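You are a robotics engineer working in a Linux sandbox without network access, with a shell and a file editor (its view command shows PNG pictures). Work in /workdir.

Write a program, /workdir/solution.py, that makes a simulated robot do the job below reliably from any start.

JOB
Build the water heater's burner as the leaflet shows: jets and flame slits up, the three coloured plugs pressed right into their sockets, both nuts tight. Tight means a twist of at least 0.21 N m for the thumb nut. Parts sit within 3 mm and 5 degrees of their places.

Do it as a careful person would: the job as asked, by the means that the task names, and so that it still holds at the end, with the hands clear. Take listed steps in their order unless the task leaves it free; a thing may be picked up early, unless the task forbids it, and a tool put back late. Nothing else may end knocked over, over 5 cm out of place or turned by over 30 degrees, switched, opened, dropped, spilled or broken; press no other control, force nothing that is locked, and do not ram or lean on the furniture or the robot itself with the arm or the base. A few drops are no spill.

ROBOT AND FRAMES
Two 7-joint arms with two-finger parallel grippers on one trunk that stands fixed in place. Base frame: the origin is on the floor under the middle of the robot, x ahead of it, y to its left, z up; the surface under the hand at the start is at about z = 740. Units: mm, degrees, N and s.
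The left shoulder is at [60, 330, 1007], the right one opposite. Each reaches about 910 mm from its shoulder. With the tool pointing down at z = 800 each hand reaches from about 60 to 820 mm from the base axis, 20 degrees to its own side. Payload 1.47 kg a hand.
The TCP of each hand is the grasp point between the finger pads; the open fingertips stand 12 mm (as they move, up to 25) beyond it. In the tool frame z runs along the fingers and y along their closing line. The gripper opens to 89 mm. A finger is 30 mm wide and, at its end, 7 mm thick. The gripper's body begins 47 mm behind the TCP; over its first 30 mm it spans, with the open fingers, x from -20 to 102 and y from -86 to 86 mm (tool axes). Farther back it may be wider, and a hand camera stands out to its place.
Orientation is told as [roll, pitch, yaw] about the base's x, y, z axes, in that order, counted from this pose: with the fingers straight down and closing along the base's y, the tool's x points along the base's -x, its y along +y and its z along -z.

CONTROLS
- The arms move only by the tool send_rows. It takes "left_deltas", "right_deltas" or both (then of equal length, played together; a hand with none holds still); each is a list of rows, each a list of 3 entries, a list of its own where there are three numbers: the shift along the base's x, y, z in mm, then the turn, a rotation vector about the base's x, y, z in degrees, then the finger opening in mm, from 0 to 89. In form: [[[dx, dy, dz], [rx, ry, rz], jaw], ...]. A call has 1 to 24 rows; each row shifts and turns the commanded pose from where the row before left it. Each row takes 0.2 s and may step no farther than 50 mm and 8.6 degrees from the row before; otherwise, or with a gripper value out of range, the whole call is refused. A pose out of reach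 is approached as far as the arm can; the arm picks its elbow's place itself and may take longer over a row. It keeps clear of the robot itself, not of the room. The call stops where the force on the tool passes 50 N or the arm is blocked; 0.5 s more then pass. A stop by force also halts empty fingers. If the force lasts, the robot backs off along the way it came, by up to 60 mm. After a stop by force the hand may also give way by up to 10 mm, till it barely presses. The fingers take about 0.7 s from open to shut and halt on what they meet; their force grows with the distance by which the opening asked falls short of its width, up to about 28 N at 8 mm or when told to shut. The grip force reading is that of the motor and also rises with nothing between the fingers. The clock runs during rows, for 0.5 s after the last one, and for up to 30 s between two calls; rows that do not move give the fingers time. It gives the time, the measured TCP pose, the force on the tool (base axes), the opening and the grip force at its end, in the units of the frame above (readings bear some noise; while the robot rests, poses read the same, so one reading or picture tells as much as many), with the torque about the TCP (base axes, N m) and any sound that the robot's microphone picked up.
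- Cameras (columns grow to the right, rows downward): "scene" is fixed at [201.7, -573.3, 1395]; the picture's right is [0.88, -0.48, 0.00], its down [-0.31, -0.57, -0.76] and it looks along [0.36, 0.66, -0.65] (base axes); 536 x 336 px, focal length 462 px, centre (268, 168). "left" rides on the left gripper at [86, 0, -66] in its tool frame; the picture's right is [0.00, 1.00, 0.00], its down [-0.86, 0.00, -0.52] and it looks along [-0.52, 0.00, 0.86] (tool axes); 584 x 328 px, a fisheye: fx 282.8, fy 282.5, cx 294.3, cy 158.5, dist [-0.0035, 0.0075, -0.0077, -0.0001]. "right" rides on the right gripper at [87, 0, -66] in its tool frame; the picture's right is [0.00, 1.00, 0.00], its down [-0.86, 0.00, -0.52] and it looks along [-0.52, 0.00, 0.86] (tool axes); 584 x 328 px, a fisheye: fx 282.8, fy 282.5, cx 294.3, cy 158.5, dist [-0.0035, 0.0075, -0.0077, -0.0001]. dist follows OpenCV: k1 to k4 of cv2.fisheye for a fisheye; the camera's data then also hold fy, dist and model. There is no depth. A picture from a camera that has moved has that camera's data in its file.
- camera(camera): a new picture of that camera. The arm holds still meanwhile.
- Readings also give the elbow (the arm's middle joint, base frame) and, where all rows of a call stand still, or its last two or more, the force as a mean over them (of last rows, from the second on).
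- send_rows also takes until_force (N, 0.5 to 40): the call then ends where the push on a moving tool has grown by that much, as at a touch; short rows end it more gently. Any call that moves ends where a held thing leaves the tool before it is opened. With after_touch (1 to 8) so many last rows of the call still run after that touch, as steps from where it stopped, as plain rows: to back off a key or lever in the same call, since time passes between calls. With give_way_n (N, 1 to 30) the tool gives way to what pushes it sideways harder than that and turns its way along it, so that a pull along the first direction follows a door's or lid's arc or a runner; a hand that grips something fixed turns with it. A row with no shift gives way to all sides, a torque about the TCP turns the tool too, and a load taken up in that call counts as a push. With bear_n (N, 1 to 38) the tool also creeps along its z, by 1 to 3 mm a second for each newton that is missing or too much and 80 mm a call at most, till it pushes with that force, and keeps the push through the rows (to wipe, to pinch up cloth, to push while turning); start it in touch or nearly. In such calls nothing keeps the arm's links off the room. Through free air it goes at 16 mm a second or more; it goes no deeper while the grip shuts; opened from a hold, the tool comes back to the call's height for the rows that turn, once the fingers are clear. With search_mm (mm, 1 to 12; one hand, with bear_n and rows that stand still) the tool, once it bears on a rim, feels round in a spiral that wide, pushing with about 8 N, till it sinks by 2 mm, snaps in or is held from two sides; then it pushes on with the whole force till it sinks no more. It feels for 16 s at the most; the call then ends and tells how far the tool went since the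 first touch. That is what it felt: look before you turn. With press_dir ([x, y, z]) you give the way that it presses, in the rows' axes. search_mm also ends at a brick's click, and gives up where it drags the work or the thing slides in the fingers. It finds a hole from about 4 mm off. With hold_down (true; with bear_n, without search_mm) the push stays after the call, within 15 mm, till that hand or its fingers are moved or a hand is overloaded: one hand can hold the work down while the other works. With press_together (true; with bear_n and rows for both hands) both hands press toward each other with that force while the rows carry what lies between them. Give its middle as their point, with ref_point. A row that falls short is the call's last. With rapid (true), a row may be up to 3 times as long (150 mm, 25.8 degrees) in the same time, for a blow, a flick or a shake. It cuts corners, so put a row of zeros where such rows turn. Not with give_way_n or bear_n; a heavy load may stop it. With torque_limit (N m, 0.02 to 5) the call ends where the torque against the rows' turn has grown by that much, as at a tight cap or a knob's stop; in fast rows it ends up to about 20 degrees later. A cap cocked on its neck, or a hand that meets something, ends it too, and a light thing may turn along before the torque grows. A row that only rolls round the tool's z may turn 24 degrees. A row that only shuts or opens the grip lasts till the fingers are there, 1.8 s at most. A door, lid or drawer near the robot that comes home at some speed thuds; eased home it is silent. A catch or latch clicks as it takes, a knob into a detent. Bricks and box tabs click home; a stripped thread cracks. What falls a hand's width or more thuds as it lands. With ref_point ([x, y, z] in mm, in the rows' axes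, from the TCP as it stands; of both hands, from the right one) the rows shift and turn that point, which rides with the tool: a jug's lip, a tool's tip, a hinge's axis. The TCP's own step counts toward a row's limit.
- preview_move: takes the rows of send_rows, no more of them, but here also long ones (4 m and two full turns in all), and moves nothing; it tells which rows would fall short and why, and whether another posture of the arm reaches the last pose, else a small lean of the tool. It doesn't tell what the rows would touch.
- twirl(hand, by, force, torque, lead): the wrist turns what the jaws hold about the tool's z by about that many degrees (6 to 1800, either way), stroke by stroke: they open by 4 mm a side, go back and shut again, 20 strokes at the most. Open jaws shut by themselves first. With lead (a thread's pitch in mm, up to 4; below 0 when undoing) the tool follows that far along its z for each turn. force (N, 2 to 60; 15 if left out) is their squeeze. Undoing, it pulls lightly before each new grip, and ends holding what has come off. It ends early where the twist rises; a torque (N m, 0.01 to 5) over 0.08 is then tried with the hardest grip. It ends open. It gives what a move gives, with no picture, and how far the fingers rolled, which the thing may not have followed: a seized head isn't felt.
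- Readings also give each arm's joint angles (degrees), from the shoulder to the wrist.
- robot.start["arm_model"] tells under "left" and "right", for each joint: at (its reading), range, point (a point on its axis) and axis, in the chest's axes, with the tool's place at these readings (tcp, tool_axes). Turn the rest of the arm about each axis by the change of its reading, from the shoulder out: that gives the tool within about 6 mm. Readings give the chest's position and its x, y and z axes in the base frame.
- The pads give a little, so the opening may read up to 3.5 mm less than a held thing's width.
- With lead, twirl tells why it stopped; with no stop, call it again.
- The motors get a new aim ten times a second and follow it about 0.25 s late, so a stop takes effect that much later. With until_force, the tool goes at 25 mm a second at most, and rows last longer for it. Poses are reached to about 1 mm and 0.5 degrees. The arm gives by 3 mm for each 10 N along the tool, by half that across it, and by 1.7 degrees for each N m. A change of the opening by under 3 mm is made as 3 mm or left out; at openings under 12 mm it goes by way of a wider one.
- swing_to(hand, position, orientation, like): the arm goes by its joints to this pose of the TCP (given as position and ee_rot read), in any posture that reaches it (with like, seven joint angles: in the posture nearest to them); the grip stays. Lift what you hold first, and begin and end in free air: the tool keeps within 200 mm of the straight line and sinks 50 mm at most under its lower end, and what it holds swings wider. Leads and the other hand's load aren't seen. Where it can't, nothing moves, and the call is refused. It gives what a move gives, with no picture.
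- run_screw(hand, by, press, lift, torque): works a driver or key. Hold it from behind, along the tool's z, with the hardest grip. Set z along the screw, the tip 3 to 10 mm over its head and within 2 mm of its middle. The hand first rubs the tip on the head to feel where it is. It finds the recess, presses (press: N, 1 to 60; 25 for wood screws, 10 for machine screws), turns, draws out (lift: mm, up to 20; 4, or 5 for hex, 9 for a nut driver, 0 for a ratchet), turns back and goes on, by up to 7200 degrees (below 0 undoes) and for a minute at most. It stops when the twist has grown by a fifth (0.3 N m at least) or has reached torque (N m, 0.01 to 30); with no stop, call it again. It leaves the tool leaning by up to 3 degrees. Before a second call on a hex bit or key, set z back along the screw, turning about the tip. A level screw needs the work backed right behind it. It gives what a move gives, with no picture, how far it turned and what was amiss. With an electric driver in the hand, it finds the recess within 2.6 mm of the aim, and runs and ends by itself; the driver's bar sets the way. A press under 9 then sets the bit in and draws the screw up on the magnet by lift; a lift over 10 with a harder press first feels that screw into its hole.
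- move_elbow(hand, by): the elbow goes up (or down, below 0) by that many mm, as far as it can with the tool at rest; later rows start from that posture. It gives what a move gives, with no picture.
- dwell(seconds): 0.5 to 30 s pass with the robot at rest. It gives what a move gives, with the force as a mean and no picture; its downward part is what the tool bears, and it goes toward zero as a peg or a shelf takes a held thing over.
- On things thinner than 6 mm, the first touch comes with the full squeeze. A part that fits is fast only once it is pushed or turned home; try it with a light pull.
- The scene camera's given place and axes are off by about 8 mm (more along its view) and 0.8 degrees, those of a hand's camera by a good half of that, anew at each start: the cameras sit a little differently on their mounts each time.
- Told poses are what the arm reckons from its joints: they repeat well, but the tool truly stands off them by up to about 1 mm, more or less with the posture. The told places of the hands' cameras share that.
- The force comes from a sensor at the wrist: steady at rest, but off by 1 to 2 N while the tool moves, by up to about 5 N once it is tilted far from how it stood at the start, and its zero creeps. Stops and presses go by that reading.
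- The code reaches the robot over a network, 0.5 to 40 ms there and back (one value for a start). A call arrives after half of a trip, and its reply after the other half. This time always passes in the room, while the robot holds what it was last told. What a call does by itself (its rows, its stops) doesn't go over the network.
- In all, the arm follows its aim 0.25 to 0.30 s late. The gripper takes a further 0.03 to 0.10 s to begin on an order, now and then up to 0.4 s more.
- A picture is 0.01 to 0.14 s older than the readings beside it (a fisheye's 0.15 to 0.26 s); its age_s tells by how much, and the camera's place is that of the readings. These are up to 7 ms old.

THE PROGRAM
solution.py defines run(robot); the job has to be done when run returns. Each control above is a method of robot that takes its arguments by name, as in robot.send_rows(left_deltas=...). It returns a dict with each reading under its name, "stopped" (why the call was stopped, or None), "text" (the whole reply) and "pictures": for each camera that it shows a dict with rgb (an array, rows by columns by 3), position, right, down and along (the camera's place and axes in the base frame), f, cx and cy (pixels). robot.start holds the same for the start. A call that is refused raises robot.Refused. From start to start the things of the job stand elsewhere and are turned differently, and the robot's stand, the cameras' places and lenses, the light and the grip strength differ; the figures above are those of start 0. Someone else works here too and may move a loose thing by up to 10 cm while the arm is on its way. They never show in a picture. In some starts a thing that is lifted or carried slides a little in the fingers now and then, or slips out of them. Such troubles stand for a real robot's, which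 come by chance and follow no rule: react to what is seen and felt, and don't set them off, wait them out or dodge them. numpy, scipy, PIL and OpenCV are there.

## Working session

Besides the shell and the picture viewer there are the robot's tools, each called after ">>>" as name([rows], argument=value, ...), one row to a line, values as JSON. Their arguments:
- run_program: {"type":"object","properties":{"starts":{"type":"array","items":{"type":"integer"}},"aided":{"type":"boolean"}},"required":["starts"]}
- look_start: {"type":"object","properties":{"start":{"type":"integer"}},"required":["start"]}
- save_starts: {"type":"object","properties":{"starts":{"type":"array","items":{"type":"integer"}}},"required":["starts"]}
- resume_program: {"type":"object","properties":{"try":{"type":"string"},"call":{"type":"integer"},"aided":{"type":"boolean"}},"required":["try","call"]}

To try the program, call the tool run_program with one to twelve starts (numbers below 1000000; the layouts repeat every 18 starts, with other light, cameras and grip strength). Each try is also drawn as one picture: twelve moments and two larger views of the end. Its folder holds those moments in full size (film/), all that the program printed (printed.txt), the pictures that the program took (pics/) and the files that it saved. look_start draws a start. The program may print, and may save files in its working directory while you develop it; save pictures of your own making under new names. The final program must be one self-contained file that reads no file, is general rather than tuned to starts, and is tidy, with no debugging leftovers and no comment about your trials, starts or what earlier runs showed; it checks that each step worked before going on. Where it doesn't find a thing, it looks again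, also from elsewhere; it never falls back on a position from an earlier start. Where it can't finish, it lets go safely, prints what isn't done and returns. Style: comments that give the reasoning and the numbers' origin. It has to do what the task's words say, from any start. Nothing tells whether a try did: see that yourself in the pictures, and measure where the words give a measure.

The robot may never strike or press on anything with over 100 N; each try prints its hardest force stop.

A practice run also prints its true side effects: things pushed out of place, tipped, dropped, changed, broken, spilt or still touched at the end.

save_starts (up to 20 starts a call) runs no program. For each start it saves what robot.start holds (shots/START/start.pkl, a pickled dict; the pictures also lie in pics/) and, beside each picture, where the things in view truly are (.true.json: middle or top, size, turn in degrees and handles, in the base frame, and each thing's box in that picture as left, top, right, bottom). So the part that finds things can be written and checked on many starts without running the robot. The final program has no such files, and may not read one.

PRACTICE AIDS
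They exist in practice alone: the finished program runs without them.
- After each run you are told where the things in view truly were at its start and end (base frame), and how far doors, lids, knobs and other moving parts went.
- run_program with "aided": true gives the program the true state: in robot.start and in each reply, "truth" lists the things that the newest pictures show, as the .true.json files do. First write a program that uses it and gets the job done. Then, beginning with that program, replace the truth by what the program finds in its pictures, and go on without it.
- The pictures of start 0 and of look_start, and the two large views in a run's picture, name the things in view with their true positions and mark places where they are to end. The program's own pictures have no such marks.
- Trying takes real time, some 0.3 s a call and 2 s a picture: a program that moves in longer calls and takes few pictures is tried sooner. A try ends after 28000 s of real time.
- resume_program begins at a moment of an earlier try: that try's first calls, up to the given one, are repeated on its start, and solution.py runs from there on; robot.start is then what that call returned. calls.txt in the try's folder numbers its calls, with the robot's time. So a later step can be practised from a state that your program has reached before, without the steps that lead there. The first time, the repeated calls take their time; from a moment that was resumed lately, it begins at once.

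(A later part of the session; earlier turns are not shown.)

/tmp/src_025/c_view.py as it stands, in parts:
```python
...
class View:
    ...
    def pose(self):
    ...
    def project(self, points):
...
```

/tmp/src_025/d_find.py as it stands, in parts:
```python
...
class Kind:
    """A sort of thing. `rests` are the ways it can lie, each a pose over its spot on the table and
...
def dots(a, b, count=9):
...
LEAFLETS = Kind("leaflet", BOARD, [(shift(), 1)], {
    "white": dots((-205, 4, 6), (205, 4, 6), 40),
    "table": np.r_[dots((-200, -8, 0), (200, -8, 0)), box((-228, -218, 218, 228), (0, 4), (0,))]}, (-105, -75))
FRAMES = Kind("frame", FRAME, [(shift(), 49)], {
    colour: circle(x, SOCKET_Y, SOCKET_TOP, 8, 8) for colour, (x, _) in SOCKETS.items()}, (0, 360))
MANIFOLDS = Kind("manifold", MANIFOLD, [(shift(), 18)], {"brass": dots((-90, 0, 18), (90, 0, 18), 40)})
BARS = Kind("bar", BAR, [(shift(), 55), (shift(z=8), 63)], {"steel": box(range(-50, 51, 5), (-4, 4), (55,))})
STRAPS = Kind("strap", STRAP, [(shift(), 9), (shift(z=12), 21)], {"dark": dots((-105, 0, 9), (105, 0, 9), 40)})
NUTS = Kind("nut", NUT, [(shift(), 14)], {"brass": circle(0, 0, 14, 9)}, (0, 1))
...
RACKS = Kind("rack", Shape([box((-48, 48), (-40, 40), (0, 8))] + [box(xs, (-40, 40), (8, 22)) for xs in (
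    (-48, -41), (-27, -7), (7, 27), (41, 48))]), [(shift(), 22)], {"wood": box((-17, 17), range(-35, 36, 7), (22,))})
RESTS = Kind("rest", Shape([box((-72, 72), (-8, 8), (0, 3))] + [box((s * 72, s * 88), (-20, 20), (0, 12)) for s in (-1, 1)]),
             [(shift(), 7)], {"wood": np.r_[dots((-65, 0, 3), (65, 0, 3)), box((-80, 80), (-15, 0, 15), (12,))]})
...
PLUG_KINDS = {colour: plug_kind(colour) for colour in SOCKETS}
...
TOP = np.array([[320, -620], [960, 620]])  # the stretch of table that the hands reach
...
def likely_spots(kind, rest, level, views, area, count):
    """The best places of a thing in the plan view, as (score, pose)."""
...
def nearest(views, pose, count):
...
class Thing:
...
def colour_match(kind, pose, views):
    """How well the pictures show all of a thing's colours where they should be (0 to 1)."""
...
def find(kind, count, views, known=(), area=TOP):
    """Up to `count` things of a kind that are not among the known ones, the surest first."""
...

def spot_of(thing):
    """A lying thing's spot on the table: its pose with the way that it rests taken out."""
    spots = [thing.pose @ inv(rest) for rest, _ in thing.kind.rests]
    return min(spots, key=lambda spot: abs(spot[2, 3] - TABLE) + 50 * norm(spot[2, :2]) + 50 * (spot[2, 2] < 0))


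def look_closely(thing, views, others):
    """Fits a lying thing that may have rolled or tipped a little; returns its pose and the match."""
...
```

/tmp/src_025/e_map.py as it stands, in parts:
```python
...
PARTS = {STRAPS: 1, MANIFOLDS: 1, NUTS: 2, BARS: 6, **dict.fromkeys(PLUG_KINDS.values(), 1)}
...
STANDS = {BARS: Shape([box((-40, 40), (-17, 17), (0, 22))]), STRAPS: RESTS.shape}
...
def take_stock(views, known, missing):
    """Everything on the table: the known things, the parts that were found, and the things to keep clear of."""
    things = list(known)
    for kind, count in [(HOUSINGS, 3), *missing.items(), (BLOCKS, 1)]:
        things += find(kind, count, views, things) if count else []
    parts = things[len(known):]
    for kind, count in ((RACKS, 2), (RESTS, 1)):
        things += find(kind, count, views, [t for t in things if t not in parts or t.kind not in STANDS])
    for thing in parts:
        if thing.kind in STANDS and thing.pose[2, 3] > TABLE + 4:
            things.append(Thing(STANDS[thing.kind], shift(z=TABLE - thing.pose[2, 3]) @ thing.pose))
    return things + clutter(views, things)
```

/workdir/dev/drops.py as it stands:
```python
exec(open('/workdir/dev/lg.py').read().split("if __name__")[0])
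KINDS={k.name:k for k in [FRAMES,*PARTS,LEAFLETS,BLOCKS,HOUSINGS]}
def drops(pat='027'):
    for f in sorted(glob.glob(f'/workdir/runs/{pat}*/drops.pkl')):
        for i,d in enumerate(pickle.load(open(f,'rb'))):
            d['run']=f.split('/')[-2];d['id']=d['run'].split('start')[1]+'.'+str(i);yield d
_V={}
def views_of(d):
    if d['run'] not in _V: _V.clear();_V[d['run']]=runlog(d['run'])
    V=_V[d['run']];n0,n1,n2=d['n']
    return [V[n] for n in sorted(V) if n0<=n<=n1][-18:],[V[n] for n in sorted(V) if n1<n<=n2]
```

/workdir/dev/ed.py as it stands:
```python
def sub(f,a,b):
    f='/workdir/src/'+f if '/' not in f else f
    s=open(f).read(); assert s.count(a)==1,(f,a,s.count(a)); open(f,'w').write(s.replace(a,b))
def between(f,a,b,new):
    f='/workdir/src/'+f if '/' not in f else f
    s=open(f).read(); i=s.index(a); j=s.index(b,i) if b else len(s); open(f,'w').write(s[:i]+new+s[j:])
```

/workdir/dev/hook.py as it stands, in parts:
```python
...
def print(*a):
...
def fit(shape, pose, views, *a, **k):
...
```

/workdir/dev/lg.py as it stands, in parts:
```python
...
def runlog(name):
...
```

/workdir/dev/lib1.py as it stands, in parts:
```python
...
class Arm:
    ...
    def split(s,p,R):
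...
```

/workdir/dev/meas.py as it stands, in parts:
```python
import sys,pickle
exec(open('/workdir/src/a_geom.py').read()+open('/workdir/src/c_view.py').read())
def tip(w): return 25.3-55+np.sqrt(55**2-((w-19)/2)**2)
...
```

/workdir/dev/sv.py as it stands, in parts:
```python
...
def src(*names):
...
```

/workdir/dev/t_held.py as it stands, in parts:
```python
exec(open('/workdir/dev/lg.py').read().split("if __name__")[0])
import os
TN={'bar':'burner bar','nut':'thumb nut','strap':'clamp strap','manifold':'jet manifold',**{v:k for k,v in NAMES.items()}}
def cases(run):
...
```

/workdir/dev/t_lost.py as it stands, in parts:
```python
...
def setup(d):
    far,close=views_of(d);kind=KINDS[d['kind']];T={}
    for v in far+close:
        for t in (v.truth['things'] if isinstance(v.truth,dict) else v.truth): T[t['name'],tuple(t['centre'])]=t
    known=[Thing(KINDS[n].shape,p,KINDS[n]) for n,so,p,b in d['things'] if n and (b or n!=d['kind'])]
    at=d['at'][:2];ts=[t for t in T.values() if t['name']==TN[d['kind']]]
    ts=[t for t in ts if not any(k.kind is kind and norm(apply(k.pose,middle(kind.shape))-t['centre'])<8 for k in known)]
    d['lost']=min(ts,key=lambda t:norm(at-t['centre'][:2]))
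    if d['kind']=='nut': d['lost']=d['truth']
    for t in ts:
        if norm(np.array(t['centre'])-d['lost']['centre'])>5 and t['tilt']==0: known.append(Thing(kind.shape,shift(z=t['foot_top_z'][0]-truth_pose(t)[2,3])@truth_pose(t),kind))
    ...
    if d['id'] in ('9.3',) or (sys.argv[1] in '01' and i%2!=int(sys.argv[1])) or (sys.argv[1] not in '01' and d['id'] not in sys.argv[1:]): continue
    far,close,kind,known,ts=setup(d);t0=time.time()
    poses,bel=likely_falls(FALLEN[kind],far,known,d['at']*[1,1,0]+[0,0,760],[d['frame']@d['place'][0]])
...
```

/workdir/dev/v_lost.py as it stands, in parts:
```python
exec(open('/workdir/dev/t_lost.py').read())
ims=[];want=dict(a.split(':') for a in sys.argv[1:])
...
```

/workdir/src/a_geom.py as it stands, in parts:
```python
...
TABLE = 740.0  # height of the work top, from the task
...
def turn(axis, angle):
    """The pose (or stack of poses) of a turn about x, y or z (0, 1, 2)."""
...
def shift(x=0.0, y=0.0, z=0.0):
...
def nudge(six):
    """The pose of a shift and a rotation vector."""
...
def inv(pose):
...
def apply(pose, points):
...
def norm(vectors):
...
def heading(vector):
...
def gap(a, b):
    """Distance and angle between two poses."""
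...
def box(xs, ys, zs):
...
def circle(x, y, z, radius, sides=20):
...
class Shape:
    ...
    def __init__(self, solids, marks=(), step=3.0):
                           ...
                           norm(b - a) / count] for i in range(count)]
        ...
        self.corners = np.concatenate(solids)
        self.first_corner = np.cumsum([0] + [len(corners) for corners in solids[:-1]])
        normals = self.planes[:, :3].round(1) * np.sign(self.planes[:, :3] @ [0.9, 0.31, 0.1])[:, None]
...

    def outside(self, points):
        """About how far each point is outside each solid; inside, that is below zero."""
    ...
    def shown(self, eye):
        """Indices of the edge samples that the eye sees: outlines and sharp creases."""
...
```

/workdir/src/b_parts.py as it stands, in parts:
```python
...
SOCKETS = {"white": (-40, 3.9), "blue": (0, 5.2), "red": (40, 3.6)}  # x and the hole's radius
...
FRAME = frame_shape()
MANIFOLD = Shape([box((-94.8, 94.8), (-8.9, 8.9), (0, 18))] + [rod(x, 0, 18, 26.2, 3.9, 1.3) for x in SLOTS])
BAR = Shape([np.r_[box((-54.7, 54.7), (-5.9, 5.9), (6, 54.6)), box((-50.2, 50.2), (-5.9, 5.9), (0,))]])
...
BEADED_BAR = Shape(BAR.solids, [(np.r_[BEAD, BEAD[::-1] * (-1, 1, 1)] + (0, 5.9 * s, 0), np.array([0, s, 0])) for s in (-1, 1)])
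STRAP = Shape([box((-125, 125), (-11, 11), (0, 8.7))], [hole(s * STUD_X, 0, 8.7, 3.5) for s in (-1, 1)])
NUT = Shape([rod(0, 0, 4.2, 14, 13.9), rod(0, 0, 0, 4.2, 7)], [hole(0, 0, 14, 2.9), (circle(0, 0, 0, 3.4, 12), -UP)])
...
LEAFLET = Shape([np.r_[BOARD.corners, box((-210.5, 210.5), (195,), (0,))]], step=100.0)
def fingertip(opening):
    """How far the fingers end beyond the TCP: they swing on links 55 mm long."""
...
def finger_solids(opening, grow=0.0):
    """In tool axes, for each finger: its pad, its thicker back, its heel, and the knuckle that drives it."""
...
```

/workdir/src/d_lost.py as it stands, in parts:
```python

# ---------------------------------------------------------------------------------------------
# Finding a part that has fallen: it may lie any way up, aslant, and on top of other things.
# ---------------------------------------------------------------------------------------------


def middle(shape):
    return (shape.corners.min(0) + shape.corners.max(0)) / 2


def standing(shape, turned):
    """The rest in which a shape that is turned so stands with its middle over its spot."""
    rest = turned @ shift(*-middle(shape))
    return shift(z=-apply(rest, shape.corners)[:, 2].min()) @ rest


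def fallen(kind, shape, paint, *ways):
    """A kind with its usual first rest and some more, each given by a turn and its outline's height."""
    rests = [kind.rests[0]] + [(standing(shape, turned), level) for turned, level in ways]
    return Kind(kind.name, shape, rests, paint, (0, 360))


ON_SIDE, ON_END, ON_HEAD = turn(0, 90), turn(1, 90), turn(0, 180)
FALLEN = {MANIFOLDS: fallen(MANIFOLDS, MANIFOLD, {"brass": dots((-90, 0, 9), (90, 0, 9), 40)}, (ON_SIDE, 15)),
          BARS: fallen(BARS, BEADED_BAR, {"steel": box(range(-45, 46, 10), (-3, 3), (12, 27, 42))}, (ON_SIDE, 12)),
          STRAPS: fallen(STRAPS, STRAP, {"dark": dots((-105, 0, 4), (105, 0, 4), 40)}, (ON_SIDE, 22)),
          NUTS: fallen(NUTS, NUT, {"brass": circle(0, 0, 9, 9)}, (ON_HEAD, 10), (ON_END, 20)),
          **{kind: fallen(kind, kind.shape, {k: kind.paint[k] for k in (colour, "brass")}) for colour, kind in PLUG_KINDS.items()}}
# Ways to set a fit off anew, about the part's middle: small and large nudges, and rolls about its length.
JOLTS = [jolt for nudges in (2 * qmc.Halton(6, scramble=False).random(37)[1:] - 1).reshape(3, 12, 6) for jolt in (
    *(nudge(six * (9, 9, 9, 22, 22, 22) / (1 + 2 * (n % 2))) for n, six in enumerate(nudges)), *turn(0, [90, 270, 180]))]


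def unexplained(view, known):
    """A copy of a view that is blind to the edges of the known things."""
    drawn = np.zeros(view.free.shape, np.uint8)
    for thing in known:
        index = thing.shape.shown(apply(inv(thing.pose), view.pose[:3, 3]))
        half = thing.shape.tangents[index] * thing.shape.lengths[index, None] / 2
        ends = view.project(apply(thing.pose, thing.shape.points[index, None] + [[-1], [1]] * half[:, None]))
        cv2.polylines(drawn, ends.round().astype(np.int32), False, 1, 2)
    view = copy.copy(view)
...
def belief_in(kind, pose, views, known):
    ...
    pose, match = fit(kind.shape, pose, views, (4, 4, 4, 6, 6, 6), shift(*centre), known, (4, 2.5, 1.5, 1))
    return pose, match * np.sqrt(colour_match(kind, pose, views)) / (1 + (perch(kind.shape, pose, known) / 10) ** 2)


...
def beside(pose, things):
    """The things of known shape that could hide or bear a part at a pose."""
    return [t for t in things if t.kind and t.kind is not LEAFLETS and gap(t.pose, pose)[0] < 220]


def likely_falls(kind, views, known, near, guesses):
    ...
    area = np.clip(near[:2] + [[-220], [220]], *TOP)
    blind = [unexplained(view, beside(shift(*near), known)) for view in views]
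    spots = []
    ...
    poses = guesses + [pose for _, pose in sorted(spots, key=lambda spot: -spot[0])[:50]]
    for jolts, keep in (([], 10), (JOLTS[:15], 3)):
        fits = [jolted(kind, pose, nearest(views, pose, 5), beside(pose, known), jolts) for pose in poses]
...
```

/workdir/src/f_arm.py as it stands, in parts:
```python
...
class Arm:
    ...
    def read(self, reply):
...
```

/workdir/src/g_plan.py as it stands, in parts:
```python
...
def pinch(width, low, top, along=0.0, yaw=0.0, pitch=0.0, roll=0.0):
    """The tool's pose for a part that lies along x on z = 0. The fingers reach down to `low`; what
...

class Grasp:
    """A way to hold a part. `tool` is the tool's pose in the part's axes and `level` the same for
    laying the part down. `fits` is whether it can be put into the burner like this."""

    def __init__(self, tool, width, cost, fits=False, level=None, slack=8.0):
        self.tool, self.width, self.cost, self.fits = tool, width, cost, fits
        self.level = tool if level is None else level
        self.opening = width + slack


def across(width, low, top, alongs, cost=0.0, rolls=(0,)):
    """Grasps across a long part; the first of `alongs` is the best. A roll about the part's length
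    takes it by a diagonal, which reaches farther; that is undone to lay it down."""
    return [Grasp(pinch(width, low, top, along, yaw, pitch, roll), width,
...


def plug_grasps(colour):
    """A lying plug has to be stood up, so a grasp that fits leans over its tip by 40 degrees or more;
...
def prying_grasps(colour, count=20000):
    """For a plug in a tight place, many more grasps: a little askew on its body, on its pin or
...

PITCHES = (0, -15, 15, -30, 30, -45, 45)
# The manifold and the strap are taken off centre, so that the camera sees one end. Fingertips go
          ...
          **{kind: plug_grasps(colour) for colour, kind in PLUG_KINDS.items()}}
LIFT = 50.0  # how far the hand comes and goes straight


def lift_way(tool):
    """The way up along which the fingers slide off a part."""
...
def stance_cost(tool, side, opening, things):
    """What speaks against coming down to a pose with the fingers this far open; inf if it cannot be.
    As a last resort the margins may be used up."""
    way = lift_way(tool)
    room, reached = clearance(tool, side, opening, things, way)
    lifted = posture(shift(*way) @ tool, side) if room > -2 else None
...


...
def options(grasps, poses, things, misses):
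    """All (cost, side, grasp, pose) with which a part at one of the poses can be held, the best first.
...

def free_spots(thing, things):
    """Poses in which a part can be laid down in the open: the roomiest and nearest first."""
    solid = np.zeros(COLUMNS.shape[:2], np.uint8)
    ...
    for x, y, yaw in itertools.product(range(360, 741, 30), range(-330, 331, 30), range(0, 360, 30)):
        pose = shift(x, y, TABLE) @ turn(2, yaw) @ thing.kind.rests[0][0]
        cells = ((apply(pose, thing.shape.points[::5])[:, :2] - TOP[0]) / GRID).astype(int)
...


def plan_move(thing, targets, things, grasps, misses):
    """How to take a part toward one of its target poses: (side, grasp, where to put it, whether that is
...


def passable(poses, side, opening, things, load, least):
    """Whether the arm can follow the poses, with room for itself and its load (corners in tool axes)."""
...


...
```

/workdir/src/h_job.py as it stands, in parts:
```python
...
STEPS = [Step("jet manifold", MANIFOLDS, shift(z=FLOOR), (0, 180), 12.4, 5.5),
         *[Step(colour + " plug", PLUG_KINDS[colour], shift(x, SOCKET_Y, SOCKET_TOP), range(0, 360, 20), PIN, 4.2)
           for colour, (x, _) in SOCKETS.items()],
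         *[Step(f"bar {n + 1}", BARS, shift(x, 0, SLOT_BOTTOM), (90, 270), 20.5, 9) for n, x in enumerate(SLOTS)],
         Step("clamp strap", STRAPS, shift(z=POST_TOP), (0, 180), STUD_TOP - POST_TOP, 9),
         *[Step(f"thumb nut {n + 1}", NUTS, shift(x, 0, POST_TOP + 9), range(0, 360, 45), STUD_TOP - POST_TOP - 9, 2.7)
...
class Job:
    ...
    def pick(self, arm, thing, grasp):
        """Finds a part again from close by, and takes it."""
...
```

View /tmp/b.png

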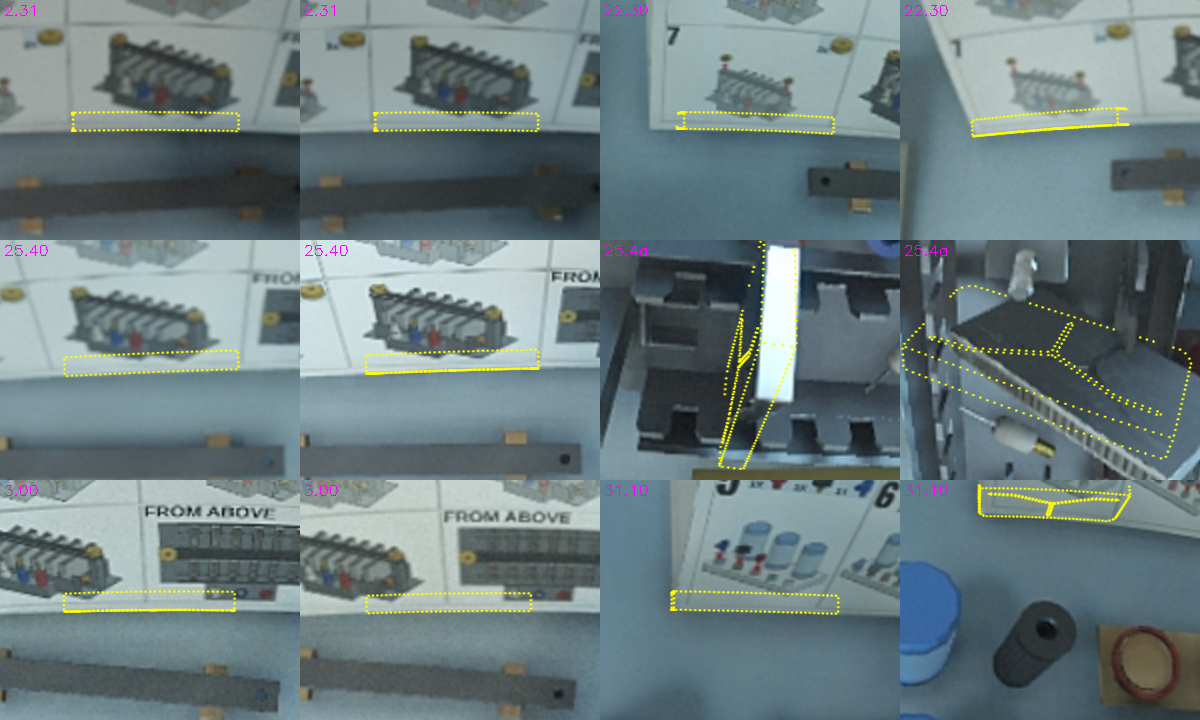

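```bash
cd /workdir && export OPENBLAS_NUM_THREADS=1 && python3 - <<'E'
exec(open('dev/ed.py').read())
sub('d_lost.py','''    return [t for t in things if t.kind and t.kind is not LEAFLETS and gap(t.pose, pose)[0] < 220]''','''    return [t for t in things if t.kind and t.shape.outside(apply(inv(t.pose), pose[None, :3, 3])).min() < 130]''')
sub('d_lost.py','''*turn(0, [90, 270, 180]))]''','''*turn(1, [-35, 35]), *turn(0, [90, 270, 180]))]''')
sub('d_lost.py','JOLTS[:15]','JOLTS[:17]')
sub('d_lost.py','''    return pose, match * np.sqrt(''','''    if pose[2, 2] < -0.7 and kind.shape is not NUT:  # only a nut comes to rest on its head
        return pose, 0.0
    return pose, match * np.sqrt(''')
sub('d_lost.py','unexplained(view, beside(shift(*near), known))','unexplained(view, [t for t in known if t.kind])')
sub('/workdir/dev/t_lost.py','Thing(KINDS[n].shape,p,KINDS[n])',"Thing(LEAFLET if n=='leaflet' else KINDS[n].shape,p,KINDS[n])")
sub('/workdir/dev/t_lost.py',"    far,close,kind,known,ts=setup(d);t0","    if os.environ.get('K') and d['kind'] not in os.environ['K']: continue\n    far,close,kind,known,ts=setup(d);t0")
sub('/workdir/dev/t_lost.py',"TN={","import os\nTN={")
E
cat > dev/t_sits.py <<'E'
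exec(open('/workdir/dev/lg.py').read().split("if __name__")[0])
out=[]
for f in sorted(sum([glob.glob(f'/workdir/runs/{a}*/log.pkl') for a in sys.argv[1:]],[])):
    run=f.split('/')[-2];V=runlog(run);built=[]
    for n in sorted(V):
        v=V[n];s=[x for x in v.fits if x[0]=='sits']
        if not s: continue
        _,name,goal,p,m=s[0];fr=Thing(FRAME,[x for x in v.fits if x[0]=='check_frame'][0][3]);sh=SH[name]
        oth=[fr]+[Thing(a,fr.pose@b) for a,b in built]
        R=[fit(sh,goal@shift(x,0,z),[v],(2,2,3,2,2,2),others=oth,widths=(5,3,2,1.3,1,1)) for x,z in ((0,0),(-6,0),(6,0),(-12,4),(12,4))]
        def ok(p): return norm((p-goal)[:3,3]/[3,3,7])<1 and gap(p,goal)[1]<3.5
        g=max([m for p,m in R if ok(p)],default=0);b=max([m for p,m in R if not ok(p)],default=0)
        out.append((round(g-b,2),round(g,2),run[2:],n,name));built.append((sh,inv(fr.pose)@goal))
out.sort();print(len(out),out[:14])
E
python3 dev/t_sits.py 025 027 > /tmp/o2 & K="bar manifold" timeout 575 python3 dev/t_lost.py 0 > /tmp/o0 2>&1 & K="bar manifold" timeout 575 python3 dev/t_lost.py 1 > /tmp/o1 2>&1; wait; sort -k2 /tmp/o0 /tmp/o1; sed 's/np.float64//g' /tmp/o2
```

```text
22.3 bar tilt 0 11mm/1:0 0.41, 267mm/22:0 0.41, 269mm/20:0 0.38, | close 10mm/9:0 0.27 37s
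1.0 bar tilt 0 1mm/1:0 0.51, 17mm/2:0 0.48, 26mm/4:0 0.38, | close 1mm/1:0 0.53 | close 16mm/1:0 0.39 | close 13mm/17:0 0.39 65s
1.1 bar tilt 0 2mm/90:90 0.51, 8mm/19:0 0.44, 52mm/5:0 0.39, | close 1mm/90:90 0.44 62s
3.0 bar tilt 0 321mm/14:0 0.45, 319mm/14:0 0.41, 327mm/14:0 0.39, 31s
25.5 bar tilt 0 3mm/3:0 0.56, 14mm/21:0 0.49, 27mm/28:0 0.43, 30s
31.2 bar tilt 0 3mm/90:89 0.53, 18mm/10:0 0.49, 4mm/7:0 0.45, | close 2mm/89:89 0.44 31s
22.2 bar tilt 0 6mm/3:0 0.43, 19mm/11:0 0.41, 384mm/13:0 0.39, | close 2mm/1:0 0.28 | close 19mm/11:0 0.26 31s
5.1 bar tilt 0 9mm/17:0 0.40, 5mm/10:0 0.32, 58mm/5:0 0.24, | close 17mm/31:0 0.17 | close 8mm/17:0 0.20 26s
2.3 bar tilt 3 9mm/12:3 0.47, 16mm/11:3 0.43, 16mm/3:4 0.39, | close 14mm/4:4 0.24 40s
25.6 bar tilt 31 8mm/15:31 0.58, 18mm/7:31 0.57, 31mm/4:0 0.52, 31s
25.4 bar tilt 39 2mm/39:39 0.48, 23mm/0:39 0.42, 24mm/4:39 0.40, | close 2mm/39:39 0.44 | close 25mm/23:39 0.26 | close 24mm/2:39 0.27 31s
2.2 bar tilt 4 10mm/7:4 0.39, 5mm/4:4 0.39, 287mm/12:4 0.36, | close 9mm/7:4 0.26 | close 1mm/4:4 0.30 37s
9.1 bar tilt 86 2mm/92:86 0.47, 155mm/1:86 0.31, 294mm/15:0 0.29, | close 0mm/87:86 0.38 31s
31.1 bar tilt 89 2mm/89:89 0.45, 144mm/2:89 0.31, 118mm/2:89 0.29, | close 2mm/89:89 0.45 33s
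3.1 bar tilt 90 0mm/90:90 0.52, 266mm/11:90 0.41, 261mm/11:90 0.38, | close 0mm/90:90 0.45 31s
31.3 bar tilt 90 2mm/90:89 0.50, 44mm/1:0 0.38, 60mm/1:0 0.35, | close 2mm/89:89 0.43 27s
2.4 bar tilt 91 9mm/13:3 0.42, 15mm/5:4 0.40, 5mm/4:4 0.38, | close 15mm/5:4 0.26 | close 1mm/4:4 0.31 31s
2.0 manifold tilt 9 1mm/11:9 0.59, 41mm/8:9 0.30, 67mm/30:9 0.25, | close 1mm/8:9 0.47 | close 22mm/13:9 0.27 24s
25.0 manifold tilt 90 2mm/89:90 0.70, 519mm/92:90 0.21, 513mm/83:90 0.21, | close 1mm/89:90 0.65 19s
117 [((-0.67), 0, '5_start16', 511, 'strap'), ((-0.07), (0.58), '5_start16', 612, 'strap'), ((-0.04), (0.58), '7_start3', 425, 'bar'), ((-0.03), (0.59), '5_start14', 444, 'bar'), ((-0.02), (0.68), '5_start11', 555, 'strap'), ((-0.02), (0.69), '7_start22', 555, 'bar'), ((-0.01), (0.57), '5_start12', 407, 'bar'), ((-0.01), (0.59), '7_start22', 523, 'bar'), ((-0.01), (0.62), '5_start8', 665, 'bar'), ((-0.01), (0.63), '5_start11', 509, 'bar'), ((-0.01), (0.64), '5_start8', 636, 'bar'), ((-0.01), (0.68), '5_start7', 458, 'bar'), ((-0.01), (0.72), '7_start9', 608, 'bar'), ((0.0), (0.65), '5_start12', 496, 'bar')]
```

```bash
cd /workdir && export OPENBLAS_NUM_THREADS=1 && python3 - <<'E'
exec(open('dev/ed.py').read())
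open('src/d_lost.py','w').write('''

# ---------------------------------------------------------------------------------------------
# Finding a part that has fallen: it may lie any way up, aslant, and on top of other things.
# ---------------------------------------------------------------------------------------------


def standing(shape, turned):
    """The rest in which a shape that is turned so stands with its middle over its spot."""
    rest = turned @ shift(*-shape.middle)
    return shift(z=-apply(rest, shape.corners)[:, 2].min()) @ rest


def fallen(kind, shape, paint, *ways):
    """A kind with more rests than its usual ones; each is given by a turn and its outline's height."""
    return Kind(kind.name, shape, kind.rests + [(standing(shape, turned), level) for turned, level in ways], paint, (0, 360))


ON_SIDE, ON_END, ON_HEAD = turn(0, 90), turn(1, 90), turn(0, 180)
FALLEN = {MANIFOLDS: fallen(MANIFOLDS, MANIFOLD, {"brass": dots((-90, 0, 9), (90, 0, 9), 40)}, (ON_SIDE, 15)),
          BARS: fallen(BARS, BEADED_BAR, {"steel": box(range(-45, 46, 10), (-3, 3), (12, 27, 42))}, (ON_SIDE, 12)),
          STRAPS: fallen(STRAPS, STRAP, {"dark": dots((-105, 0, 4), (105, 0, 4), 40)}, (ON_SIDE, 22)),
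          NUTS: fallen(NUTS, NUT, {"brass": circle(0, 0, 9, 9)}, (ON_HEAD, 10), (ON_END, 20)),
          **{kind: fallen(kind, kind.shape, {k: kind.paint[k] for k in (colour, "brass")}) for colour, kind in PLUG_KINDS.items()}}
# Ways to set a fit off anew, about the part's middle: small and large nudges, tilts, and rolls about its length.
JOLTS = [jolt for nudges in (2 * qmc.Halton(6, scramble=False).random(37)[1:] - 1).reshape(3, 12, 6) for jolt in (
    *(nudge(six * (9, 9, 9, 22, 22, 22) / (1 + 2 * (n % 2))) for n, six in enumerate(nudges)),
    *turn(1, [-35, 35]), *turn(0, [90, 270, 180]))]


def unexplained(view, known):
    """A copy of a view that is blind to the edges of the known things."""
    drawn = np.zeros(view.free.shape, np.uint8)
    for thing in known:
        index = thing.shape.shown(apply(inv(thing.pose), view.pose[:3, 3]))
        half = thing.shape.tangents[index] * thing.shape.lengths[index, None] / 2
        ends = view.project(apply(thing.pose, thing.shape.points[index, None] + [[-1], [1]] * half[:, None]))
        cv2.polylines(drawn, ends.round().astype(np.int32), False, 1, 2)
    view = copy.copy(view)
    view.free = view.free & (drawn == 0)
    return view


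def beside(pose, things):
    """The things that could hide or bear a part at a pose."""
    return [t for t in things if t.shape.outside(apply(inv(t.pose), pose[None, :3, 3])).min() < 130]


def perch(shape, pose, known):
    """How far a shape is from lying on something: by how much it floats, or is sunk into things."""

    def height(points):
        return min([points[:, 2].min() - TABLE] + [t.shape.outside(apply(inv(t.pose), points)).min() for t in known])

    pierced = min([0] + [shape.outside(apply(inv(pose) @ t.pose, t.shape.points)).min() for t in known])
    core = min(height(apply(pose, (shape.points + 2 * shape.middle) / 3)), 0)
    return abs(height(apply(pose, shape.points))) - pierced - 4 * core


def belief_in(kind, pose, views, known):
    """Fits a fallen part freely; returns its pose and how well that accounts for the pictures."""
    pose, match = fit(kind.shape, pose, views, (4, 4, 4, 6, 6, 6), shift(*apply(pose, kind.shape.middle)), known, (4, 2.5, 1.5, 1))
    if pose[2, 2] < -0.7 and kind.shape is not NUT:  # only a nut comes to rest on its head
        return pose, 0.0
    level = 1 if abs(pose[2, :3]).max() > 0.998 or kind.name in SOCKETS else 0.8  # most falls end flat, within 3.6 degrees
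    return pose, level * match * np.sqrt(colour_match(kind, pose, views)) / (1 + (perch(kind.shape, pose, known) / 9) ** 2)


def jolted(kind, pose, views, known, jolts=JOLTS):
    """The best of many fits, each of which starts a little off the best so far."""
    best, middle = belief_in(kind, pose, views, known), shift(*kind.shape.middle)
    for jolt in jolts:
        best = max(best, belief_in(kind, best[0] @ middle @ jolt @ inv(middle), views, known), key=lambda result: result[1])
    return best


def likely_falls(kind, views, known, lost, guesses):
    """A few poses in which a part may lie that was lost at a point, the likeliest first. It is sought on
    the whole table, and near that point also at each height up to the strap's."""
    area = np.clip(lost[:2] + [[-220], [220]], *TOP)
    blind = [unexplained(view, known) for view in views]
    spots = [spot for (rest, level), raised in itertools.product(kind.rests, range(0, 100, 9))
             for spot in likely_spots(kind, shift(z=raised) @ rest, level + raised, blind, area if raised else TOP, 12)
             if perch(kind.shape, spot[1], beside(spot[1], known)) < 14]
    poses = guesses + [pose for _, pose in sorted(spots, key=lambda spot: -spot[0])[:50]]
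    for jolts, count in (([], 10), (JOLTS[:17], 4)):
        fits = [jolted(kind, pose, nearest(views, pose, 6), beside(pose, known), jolts) for pose in poses]
        poses = []
        for pose, _ in sorted(fits, key=lambda result: -result[1] / (1 + (norm(result[0][:2, 3] - lost[:2]) / 300) ** 2)):
            if len(poses) < count and all(norm(apply(pose - other, kind.shape.middle)) > 10 for other in poses):
                poses.append(pose)
    return poses


def settled(kind, pose):
    """A pose put in terms of the rest that it is nearest to, and right into that rest if it is
    within the error of a fit. Round parts look alike at any turn about their axis, the others at a half turn."""
    spins = turn(2, np.arange(0, 360, 5 if kind.shape is NUT or kind.name in SOCKETS else 180))
    choices = []
    for spin, (rest, _) in itertools.product(spins, kind.rests):
        flat = turn(2, heading((pose @ spin @ inv(rest))[:, 0])) @ rest
        flat = shift(*(apply(pose, kind.shape.middle) - apply(flat, kind.shape.middle))[:2], TABLE) @ flat
        choices.append((norm(apply(pose @ spin - flat, kind.shape.corners)).max(), -(pose @ spin)[2, :3] @ rest[2, :3], pose @ spin, flat))
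    off, _, _, flat = min(choices, key=lambda choice: choice[0])
    return flat if off < 3.5 else min(choices, key=lambda choice: choice[1])[2]
''')
sub('a_geom.py','''        self.first_corner =''','''        self.middle = (self.corners.min(0) + self.corners.max(0)) / 2
        self.first_corner =''')
# close look: generic in the pose
between('d_find.py','def spot_of(thing):',None,'''def look_closely(thing, views, others, sideways):
    """Fits a lying thing that may have rolled `sideways` or tipped a little; returns its pose and the match."""

    def foot(pose):
        return apply(pose, thing.shape.corners)[:, 2].min()

    tipped = [thing.pose @ inv(a) @ b for (a, _), (b, _) in itertools.permutations(thing.kind.rests, 2)]
    across = turn(2, heading(sideways))
    fits = []
    for pose, x, y in itertools.product([thing.pose] + [p for p in tipped if abs(foot(p) - foot(thing.pose)) < 1],
                                        range(-12, 13, 4), (0, -4, 4)):
        seen, match = fit(thing.shape, shift(*apply(across, [x, y, 0])) @ pose, views, (3, 3, 0.7, 0, 0, 4),
                          others=others, widths=(4, 2, 1.3, 1))
        # Bare metal mirrors its surroundings, so colour only has a say. The height is better known than seen.
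        fits.append((shift(z=(pose - seen)[2, 3]) @ seen, match * (1 + colour_match(thing.kind, seen, views)) / 2))
    return max(fits, key=lambda result: result[1])
''')
between('e_map.py','    parts = things[len(known):]','    return things + clutter','''    for kind, count in ((RACKS, 2), (RESTS, 1)):
        things += find(kind, count, views, [thing for thing in things if thing.kind not in PARTS])
    for thing in list(things):
        if thing.kind in STANDS and abs(thing.pose[2, 3] - TABLE - thing.kind.rests[1][0][2, 3]) < 0.1:
            things.append(Thing(STANDS[thing.kind], shift(z=TABLE - thing.pose[2, 3]) @ thing.pose))
''')
# grasps
between('g_plan.py','class Grasp:','def across(','''class Grasp:
    """A way to hold a part. `tool` is the tool's pose in the part's axes as it is taken, `held` once the pads
    have squared it, and `laid` as it is laid down, which is in the rest `stage` of its STAGES.
    `fits` is whether it can be put into the burner like this."""

    def __init__(self, tool, width, cost, fits=False, held=None, laid=None, stage=0, slack=8.0):
        self.tool, self.width, self.cost, self.fits, self.stage = tool, width, cost, fits, stage
        self.held = tool if held is None else held
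        self.laid = self.held if laid is None else laid
        self.opening = width + slack


''')
between('g_plan.py','PITCHES = (0,','LIFT = 50.0','''def side_grasps(shape, width, top, alongs):
    """For a long part that has fallen on its side. It cannot be rolled upright with a finger under it, so a grasp
    that leans far over one end stands it on the other; the rest only take it out of a tight place."""
    back, grasps = inv(standing(shape, ON_SIDE)), []
    for along, yaw, pitch in itertools.product(alongs, (0, 180), (0, -20, 20, -40, 45, 50, 55)):
        tool = back @ pinch(width, 1.2, top, along, yaw, pitch)
        if abs(pitch) < 40:
            grasps.append(Grasp(tool, width, abs(along) / 20 + abs(pitch) / 12, stage=2))
        else:  # told from the side that makes the end under the hand the upper one
            held = turn(2, 180 * (tool[0, 2] < 0)) @ tool
            grasps.append(Grasp(tool, width, abs(along) / 20 + (pitch != 50), held=held, stage=1))
    return grasps


def nut_turns(now, then, spins, stage):
    """Grasps that turn a nut by a quarter, from one rest to another. Each corner of the fingertips just clears the
    table in one of the two; for a better hold the nut is let go 2 mm over the table."""
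    grasps = []
    for pitch, yaw in itertools.product((55, 50, 45, -35, -40), (0, 180)):
        tool = inv(now) @ pinch(28, 1, 14, 0, yaw, pitch)
        if (then @ tool)[2, 2] < 0:
            tool = shift(*then[2, :3] * (-1 - apply(then @ tool, finger_solids(28))[..., 2].min())) @ tool
            grasps += [Grasp(turn(2, spin) @ tool, 28, abs(pitch - 55) / 30, held=tool, laid=shift(*2 * then[2, :3]) @ tool, stage=stage)
                       for spin in spins]
    return grasps


def strap_rolls():
    """A strap on its edge is leant over by 40 degrees, twice what tips it, and sinks flat as the hand leaves."""
    tools = [inv(standing(STRAP, ON_SIDE)) @ pinch(9, 12, 22, 0, yaw, pitch) for yaw in (0, 180) for pitch in PITCHES]
    return [Grasp(tool, 9, 3, laid=shift(y=-11) @ turn(0, 50) @ shift(y=11) @ tool) for tool in tools]


PITCHES = (0, -15, 15, -30, 30, -45, 45)
# The rests through which a fallen part is turned upright, last first.
STAGES = {kind: [kind.rests[0][0]] + [standing(kind.shape, turned) for turned in {
    MANIFOLDS: (ON_END, ON_SIDE), BARS: (ON_END, ON_SIDE), NUTS: (ON_END, ON_HEAD)}.get(kind, ())] for kind in PARTS}
UPRIGHT, ON_RIM, UPTURNED = STAGES[NUTS]
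# The manifold and the strap are taken off centre, so that the camera sees one end. Fingertips go
# 12 mm down a bar, where they still fit between two, and stay above the underside of strap and nuts.
GRASPS = {MANIFOLDS: (across(18, 6, 18, (15, 0, 30, -15, 45, -30, -45)) + across(18, 10, 18, (15, 0, 30), 1)
                      + across(19, 8, 18, (0, 20, -20), 1, (-8, 8)) + across(24, 6, 18, (0,), 3, (-20, 20))
                      + side_grasps(MANIFOLD, 26, 17, (-15, 15, -45, 45))),
          BARS: across(12, 42, 55, (0, 10, -10, 20, -20, 30, -30)) + side_grasps(BAR, 55, 12, (0, -15, 15, -30, 30)),
          STRAPS: across(22, 1.5, 9, (40, 20, 0)) + across(24, -0.5, 10, (0, 30, -30), 3, (-25, -18, 18, 25)) + strap_rolls(),
          NUTS: [grasp for yaw in range(0, 360, 15) for pitch in PITCHES for grasp in (
              Grasp(pinch(28, 3, 14, 0, yaw, pitch), 28, abs(pitch) / 12, pitch == 0),
              Grasp(inv(UPTURNED) @ pinch(28, 1.2, 10, 0, yaw, pitch), 28, abs(pitch) / 12, stage=2))]
          + [Grasp(inv(ON_RIM) @ pinch(28, 6, 22, 2, yaw, pitch), 28, abs(pitch) / 12, stage=1) for yaw in (0,) for pitch in PITCHES]
          + nut_turns(UPTURNED, ON_RIM, range(0, 360, 15), 1) + nut_turns(ON_RIM, UPRIGHT, (0,), 0),
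          **{kind: plug_grasps(colour) for colour, kind in PLUG_KINDS.items()}}
''')
sub('g_plan.py','''    way = lift_way(tool)
    room, reached''','''    if tool[2, 2] > -0.45:  # the hand comes from above, leaning by 63 degrees at most
        return np.inf
    way = lift_way(tool)
    room, reached''')
sub('g_plan.py','def free_spots(thing, things):\n    """Poses in which a part can be laid down in the open','def free_spots(thing, rest, things):\n    """Poses in which a part can be laid down in a rest, in the open')
sub('g_plan.py','@ turn(2, yaw) @ thing.kind.rests[0][0]','@ turn(2, yaw) @ rest')
between('g_plan.py','def plan_move(','def passable(','''def plan_move(thing, targets, things, misses):
    """How to take a part toward one of its target poses: (side, grasp, where to put it, whether that is a target),
    or None. Where no one grasp suits both ends, it is first laid down somewhere handier, or turned."""
    grasps = GRASPS[thing.kind]
    picks = options(grasps, [thing.pose], things, misses)
    if thing.kind.name in SOCKETS and (not picks or picks[0][0] > 5):
        picks = options(grasps + prying_grasps(thing.kind.name), [thing.pose], things, misses)
    places = options([grasp for grasp in grasps if grasp.fits], targets, things, misses)
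    direct = [(cost + more, side, grasp, target, True) for cost, side, grasp, _ in picks
              for more, other_side, other, target in places if other is grasp and other_side == side]
    best = min(direct, key=lambda plan: plan[0], default=(np.inf,))
    for stage, rest in enumerate(STAGES[thing.kind] if places else ()):
        takes = [pick for pick in picks if pick[2].stage == stage][:4]
        # What it costs from that rest on, for each hand and grasp that gets the part any further.
        onward = {(side, grasp): places[0][0] + grasp.cost + HANDLING * (grasp.stage + 1.5)
                  for grasp in grasps if grasp.stage < stage for side in (1, -1)}
        onward.update({(side, grasp): cost for cost, side, grasp, _ in places[::-1]})
        onward = sorted(((cost, side, grasp) for (side, grasp), cost in onward.items() if (rest @ grasp.tool)[2, 2] < -0.45),
                        key=lambda option: option[0])[:6 + 6 * stage]
        if takes and onward and takes[0][0] + HANDLING + onward[0][0] < best[0]:
            for spot in free_spots(thing, rest, things)[:450:1 if stage else 3]:
                first, side, grasp = min(((cost + stance_cost(spot @ grasp.laid, side, grasp.opening, things), side, grasp)
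                                          for cost, side, grasp, _ in takes), key=lambda option: option[0])
                if first + HANDLING + onward[0][0] < best[0]:
                    again = min(cost + stance_cost(spot @ other.tool, hand, other.opening, things) for cost, hand, other in onward)
                    best = min(best, (first + HANDLING + again, side, grasp, spot, False), key=lambda plan: plan[0])
    return best[1:] if best[0] < np.inf else None


''')
sub('g_plan.py','LIFT = 50.0  # how far the hand comes and goes straight\n','LIFT = 50.0  # how far the hand comes and goes straight\nHANDLING = 6  # the cost of laying a part down and taking it again\n')
E
cat > /tmp/t.py <<'E'
exec(open('/workdir/dev/sv.py').read());exec(src('a','b','c','d','e','f','g','h'))
for g in GRASPS[NUTS]:
    if g.laid is not g.held and np.allclose(g.tool,g.held):
        line=apply(inv(g.tool),dots((0,14,4.2),(0,14,14),50));ins=(abs(line[:,0])<15)&(line[:,2]<fingertip(28))
        print(g.stage,round(g.cost,1),'contact',ins.mean()*9.8,'lean',np.degrees(np.arccos(-(STAGES[NUTS][g.stage]@g.laid)[2,2])).round(),'cam up' if (STAGES[NUTS][g.stage]@g.laid)[2,0]>0 else 'cam down',line[[0,-1]][:,[0,2]].round(1).tolist())
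for kind,start in ((NUTS,UPTURNED),(BARS,STAGES[BARS][2]),(MANIFOLDS,STAGES[MANIFOLDS][2]),(STRAPS,standing(STRAP,ON_SIDE))):
  for yaw in (0,70,160,250):
    fr=Thing(FRAME,shift(520,-100,TABLE)@turn(2,20),FRAMES);t=Thing(kind.shape,shift(600,150,TABLE)@turn(2,yaw)@start,kind);step=[s for s in STEPS if s.kind is kind][0];o=[];t0=time.time()
    for _ in range(5):
        p=plan_move(t,[fr.pose@q for q in step.places],[fr],[])
        if not p: o.append(None);break
        side,g,pose,final=p;o.append((side,g.stage,int(np.degrees(np.arcsin((t.pose@g.tool)[2,0]))),int(np.degrees(np.arcsin((pose@g.laid)[2,0]))),final));t.pose=pose
        if final: break
    print(kind.name,yaw,o,round(time.time()-t0))
E
python3 /tmp/t.py
```

```text
1 0.0 contact 5.488000000000001 lean 35.0 cam down [[-6.5, 22.0], [-14.5, 27.6]]
1 0.2 contact 3.528 lean 40.0 cam down [[-5.4, 22.8], [-12.9, 29.1]]
1 0.3 contact 2.5480000000000005 lean 45.0 cam down [[-4.3, 23.4], [-11.2, 30.3]]
1 3.0 contact 2.156 lean 55.0 cam up [[2.0, 23.5], [7.6, 31.5]]
1 3.2 contact 2.156 lean 50.0 cam up [[3.2, 23.6], [9.5, 31.1]]
0 0.0 contact 6.86 lean 35.0 cam down [[2.5, 27.6], [-3.2, 19.5]]
0 0.2 contact 6.468000000000001 lean 40.0 cam down [[3.9, 27.6], [-2.4, 20.1]]
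0 0.3 contact 6.664000000000001 lean 45.0 cam down [[5.4, 27.3], [-1.5, 20.4]]
0 3.0 contact 8.82 lean 55.0 cam up [[-8.3, 25.7], [-0.2, 20.0]]
0 3.2 contact 7.252000000000001 lean 50.0 cam up [[-6.9, 26.7], [0.6, 20.4]]
nut 0 [(1, 1, 55, -35, False), (1, 0, 55, -35, False), (1, 0, 0, 0, True)] 3
nut 70 [(1, 1, 55, -35, False), (1, 0, 55, -35, False), (1, 0, 0, 0, True)] 3
nut 160 [(1, 1, 54, -35, False), (1, 0, 55, -35, False), (1, 0, 0, 0, True)] 3
nut 250 [(1, 1, 55, -35, False), (1, 0, 55, -35, False), (1, 0, 0, 0, True)] 3
bar 0 [(-1, 1, 50, -40, False), (-1, 0, 60, -29, True)] 2
bar 70 [(1, 1, 50, -40, False), (-1, 0, 60, -29, True)] 3
bar 160 [(-1, 1, 50, -39, False), (-1, 0, 60, -29, True)] 2
bar 250 [(1, 1, 50, -39, False), (-1, 0, 60, -29, True)] 3
manifold 0 [(-1, 1, 50, -40, False), (1, 0, -60, 29, True)] 2
manifold 70 [(1, 1, 50, -39, False), (1, 0, -60, 29, True)] 3
manifold 160 [(-1, 1, 50, -39, False), (1, 0, -60, 29, True)] 2
manifold 250 [(1, 1, 50, -40, False), (1, 0, -60, 29, True)] 3
strap 0 [(1, 0, -14, -11, False), (1, 0, 0, 0, True)] 1
strap 70 [(1, 0, 0, 0, False), (1, 0, 0, 0, True)] 1
strap 160 [(1, 0, 0, 0, False), (1, 0, 0, 0, True)] 1
strap 250 [(1, 0, 0, 0, False), (1, 0, 0, 0, True)] 1
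```

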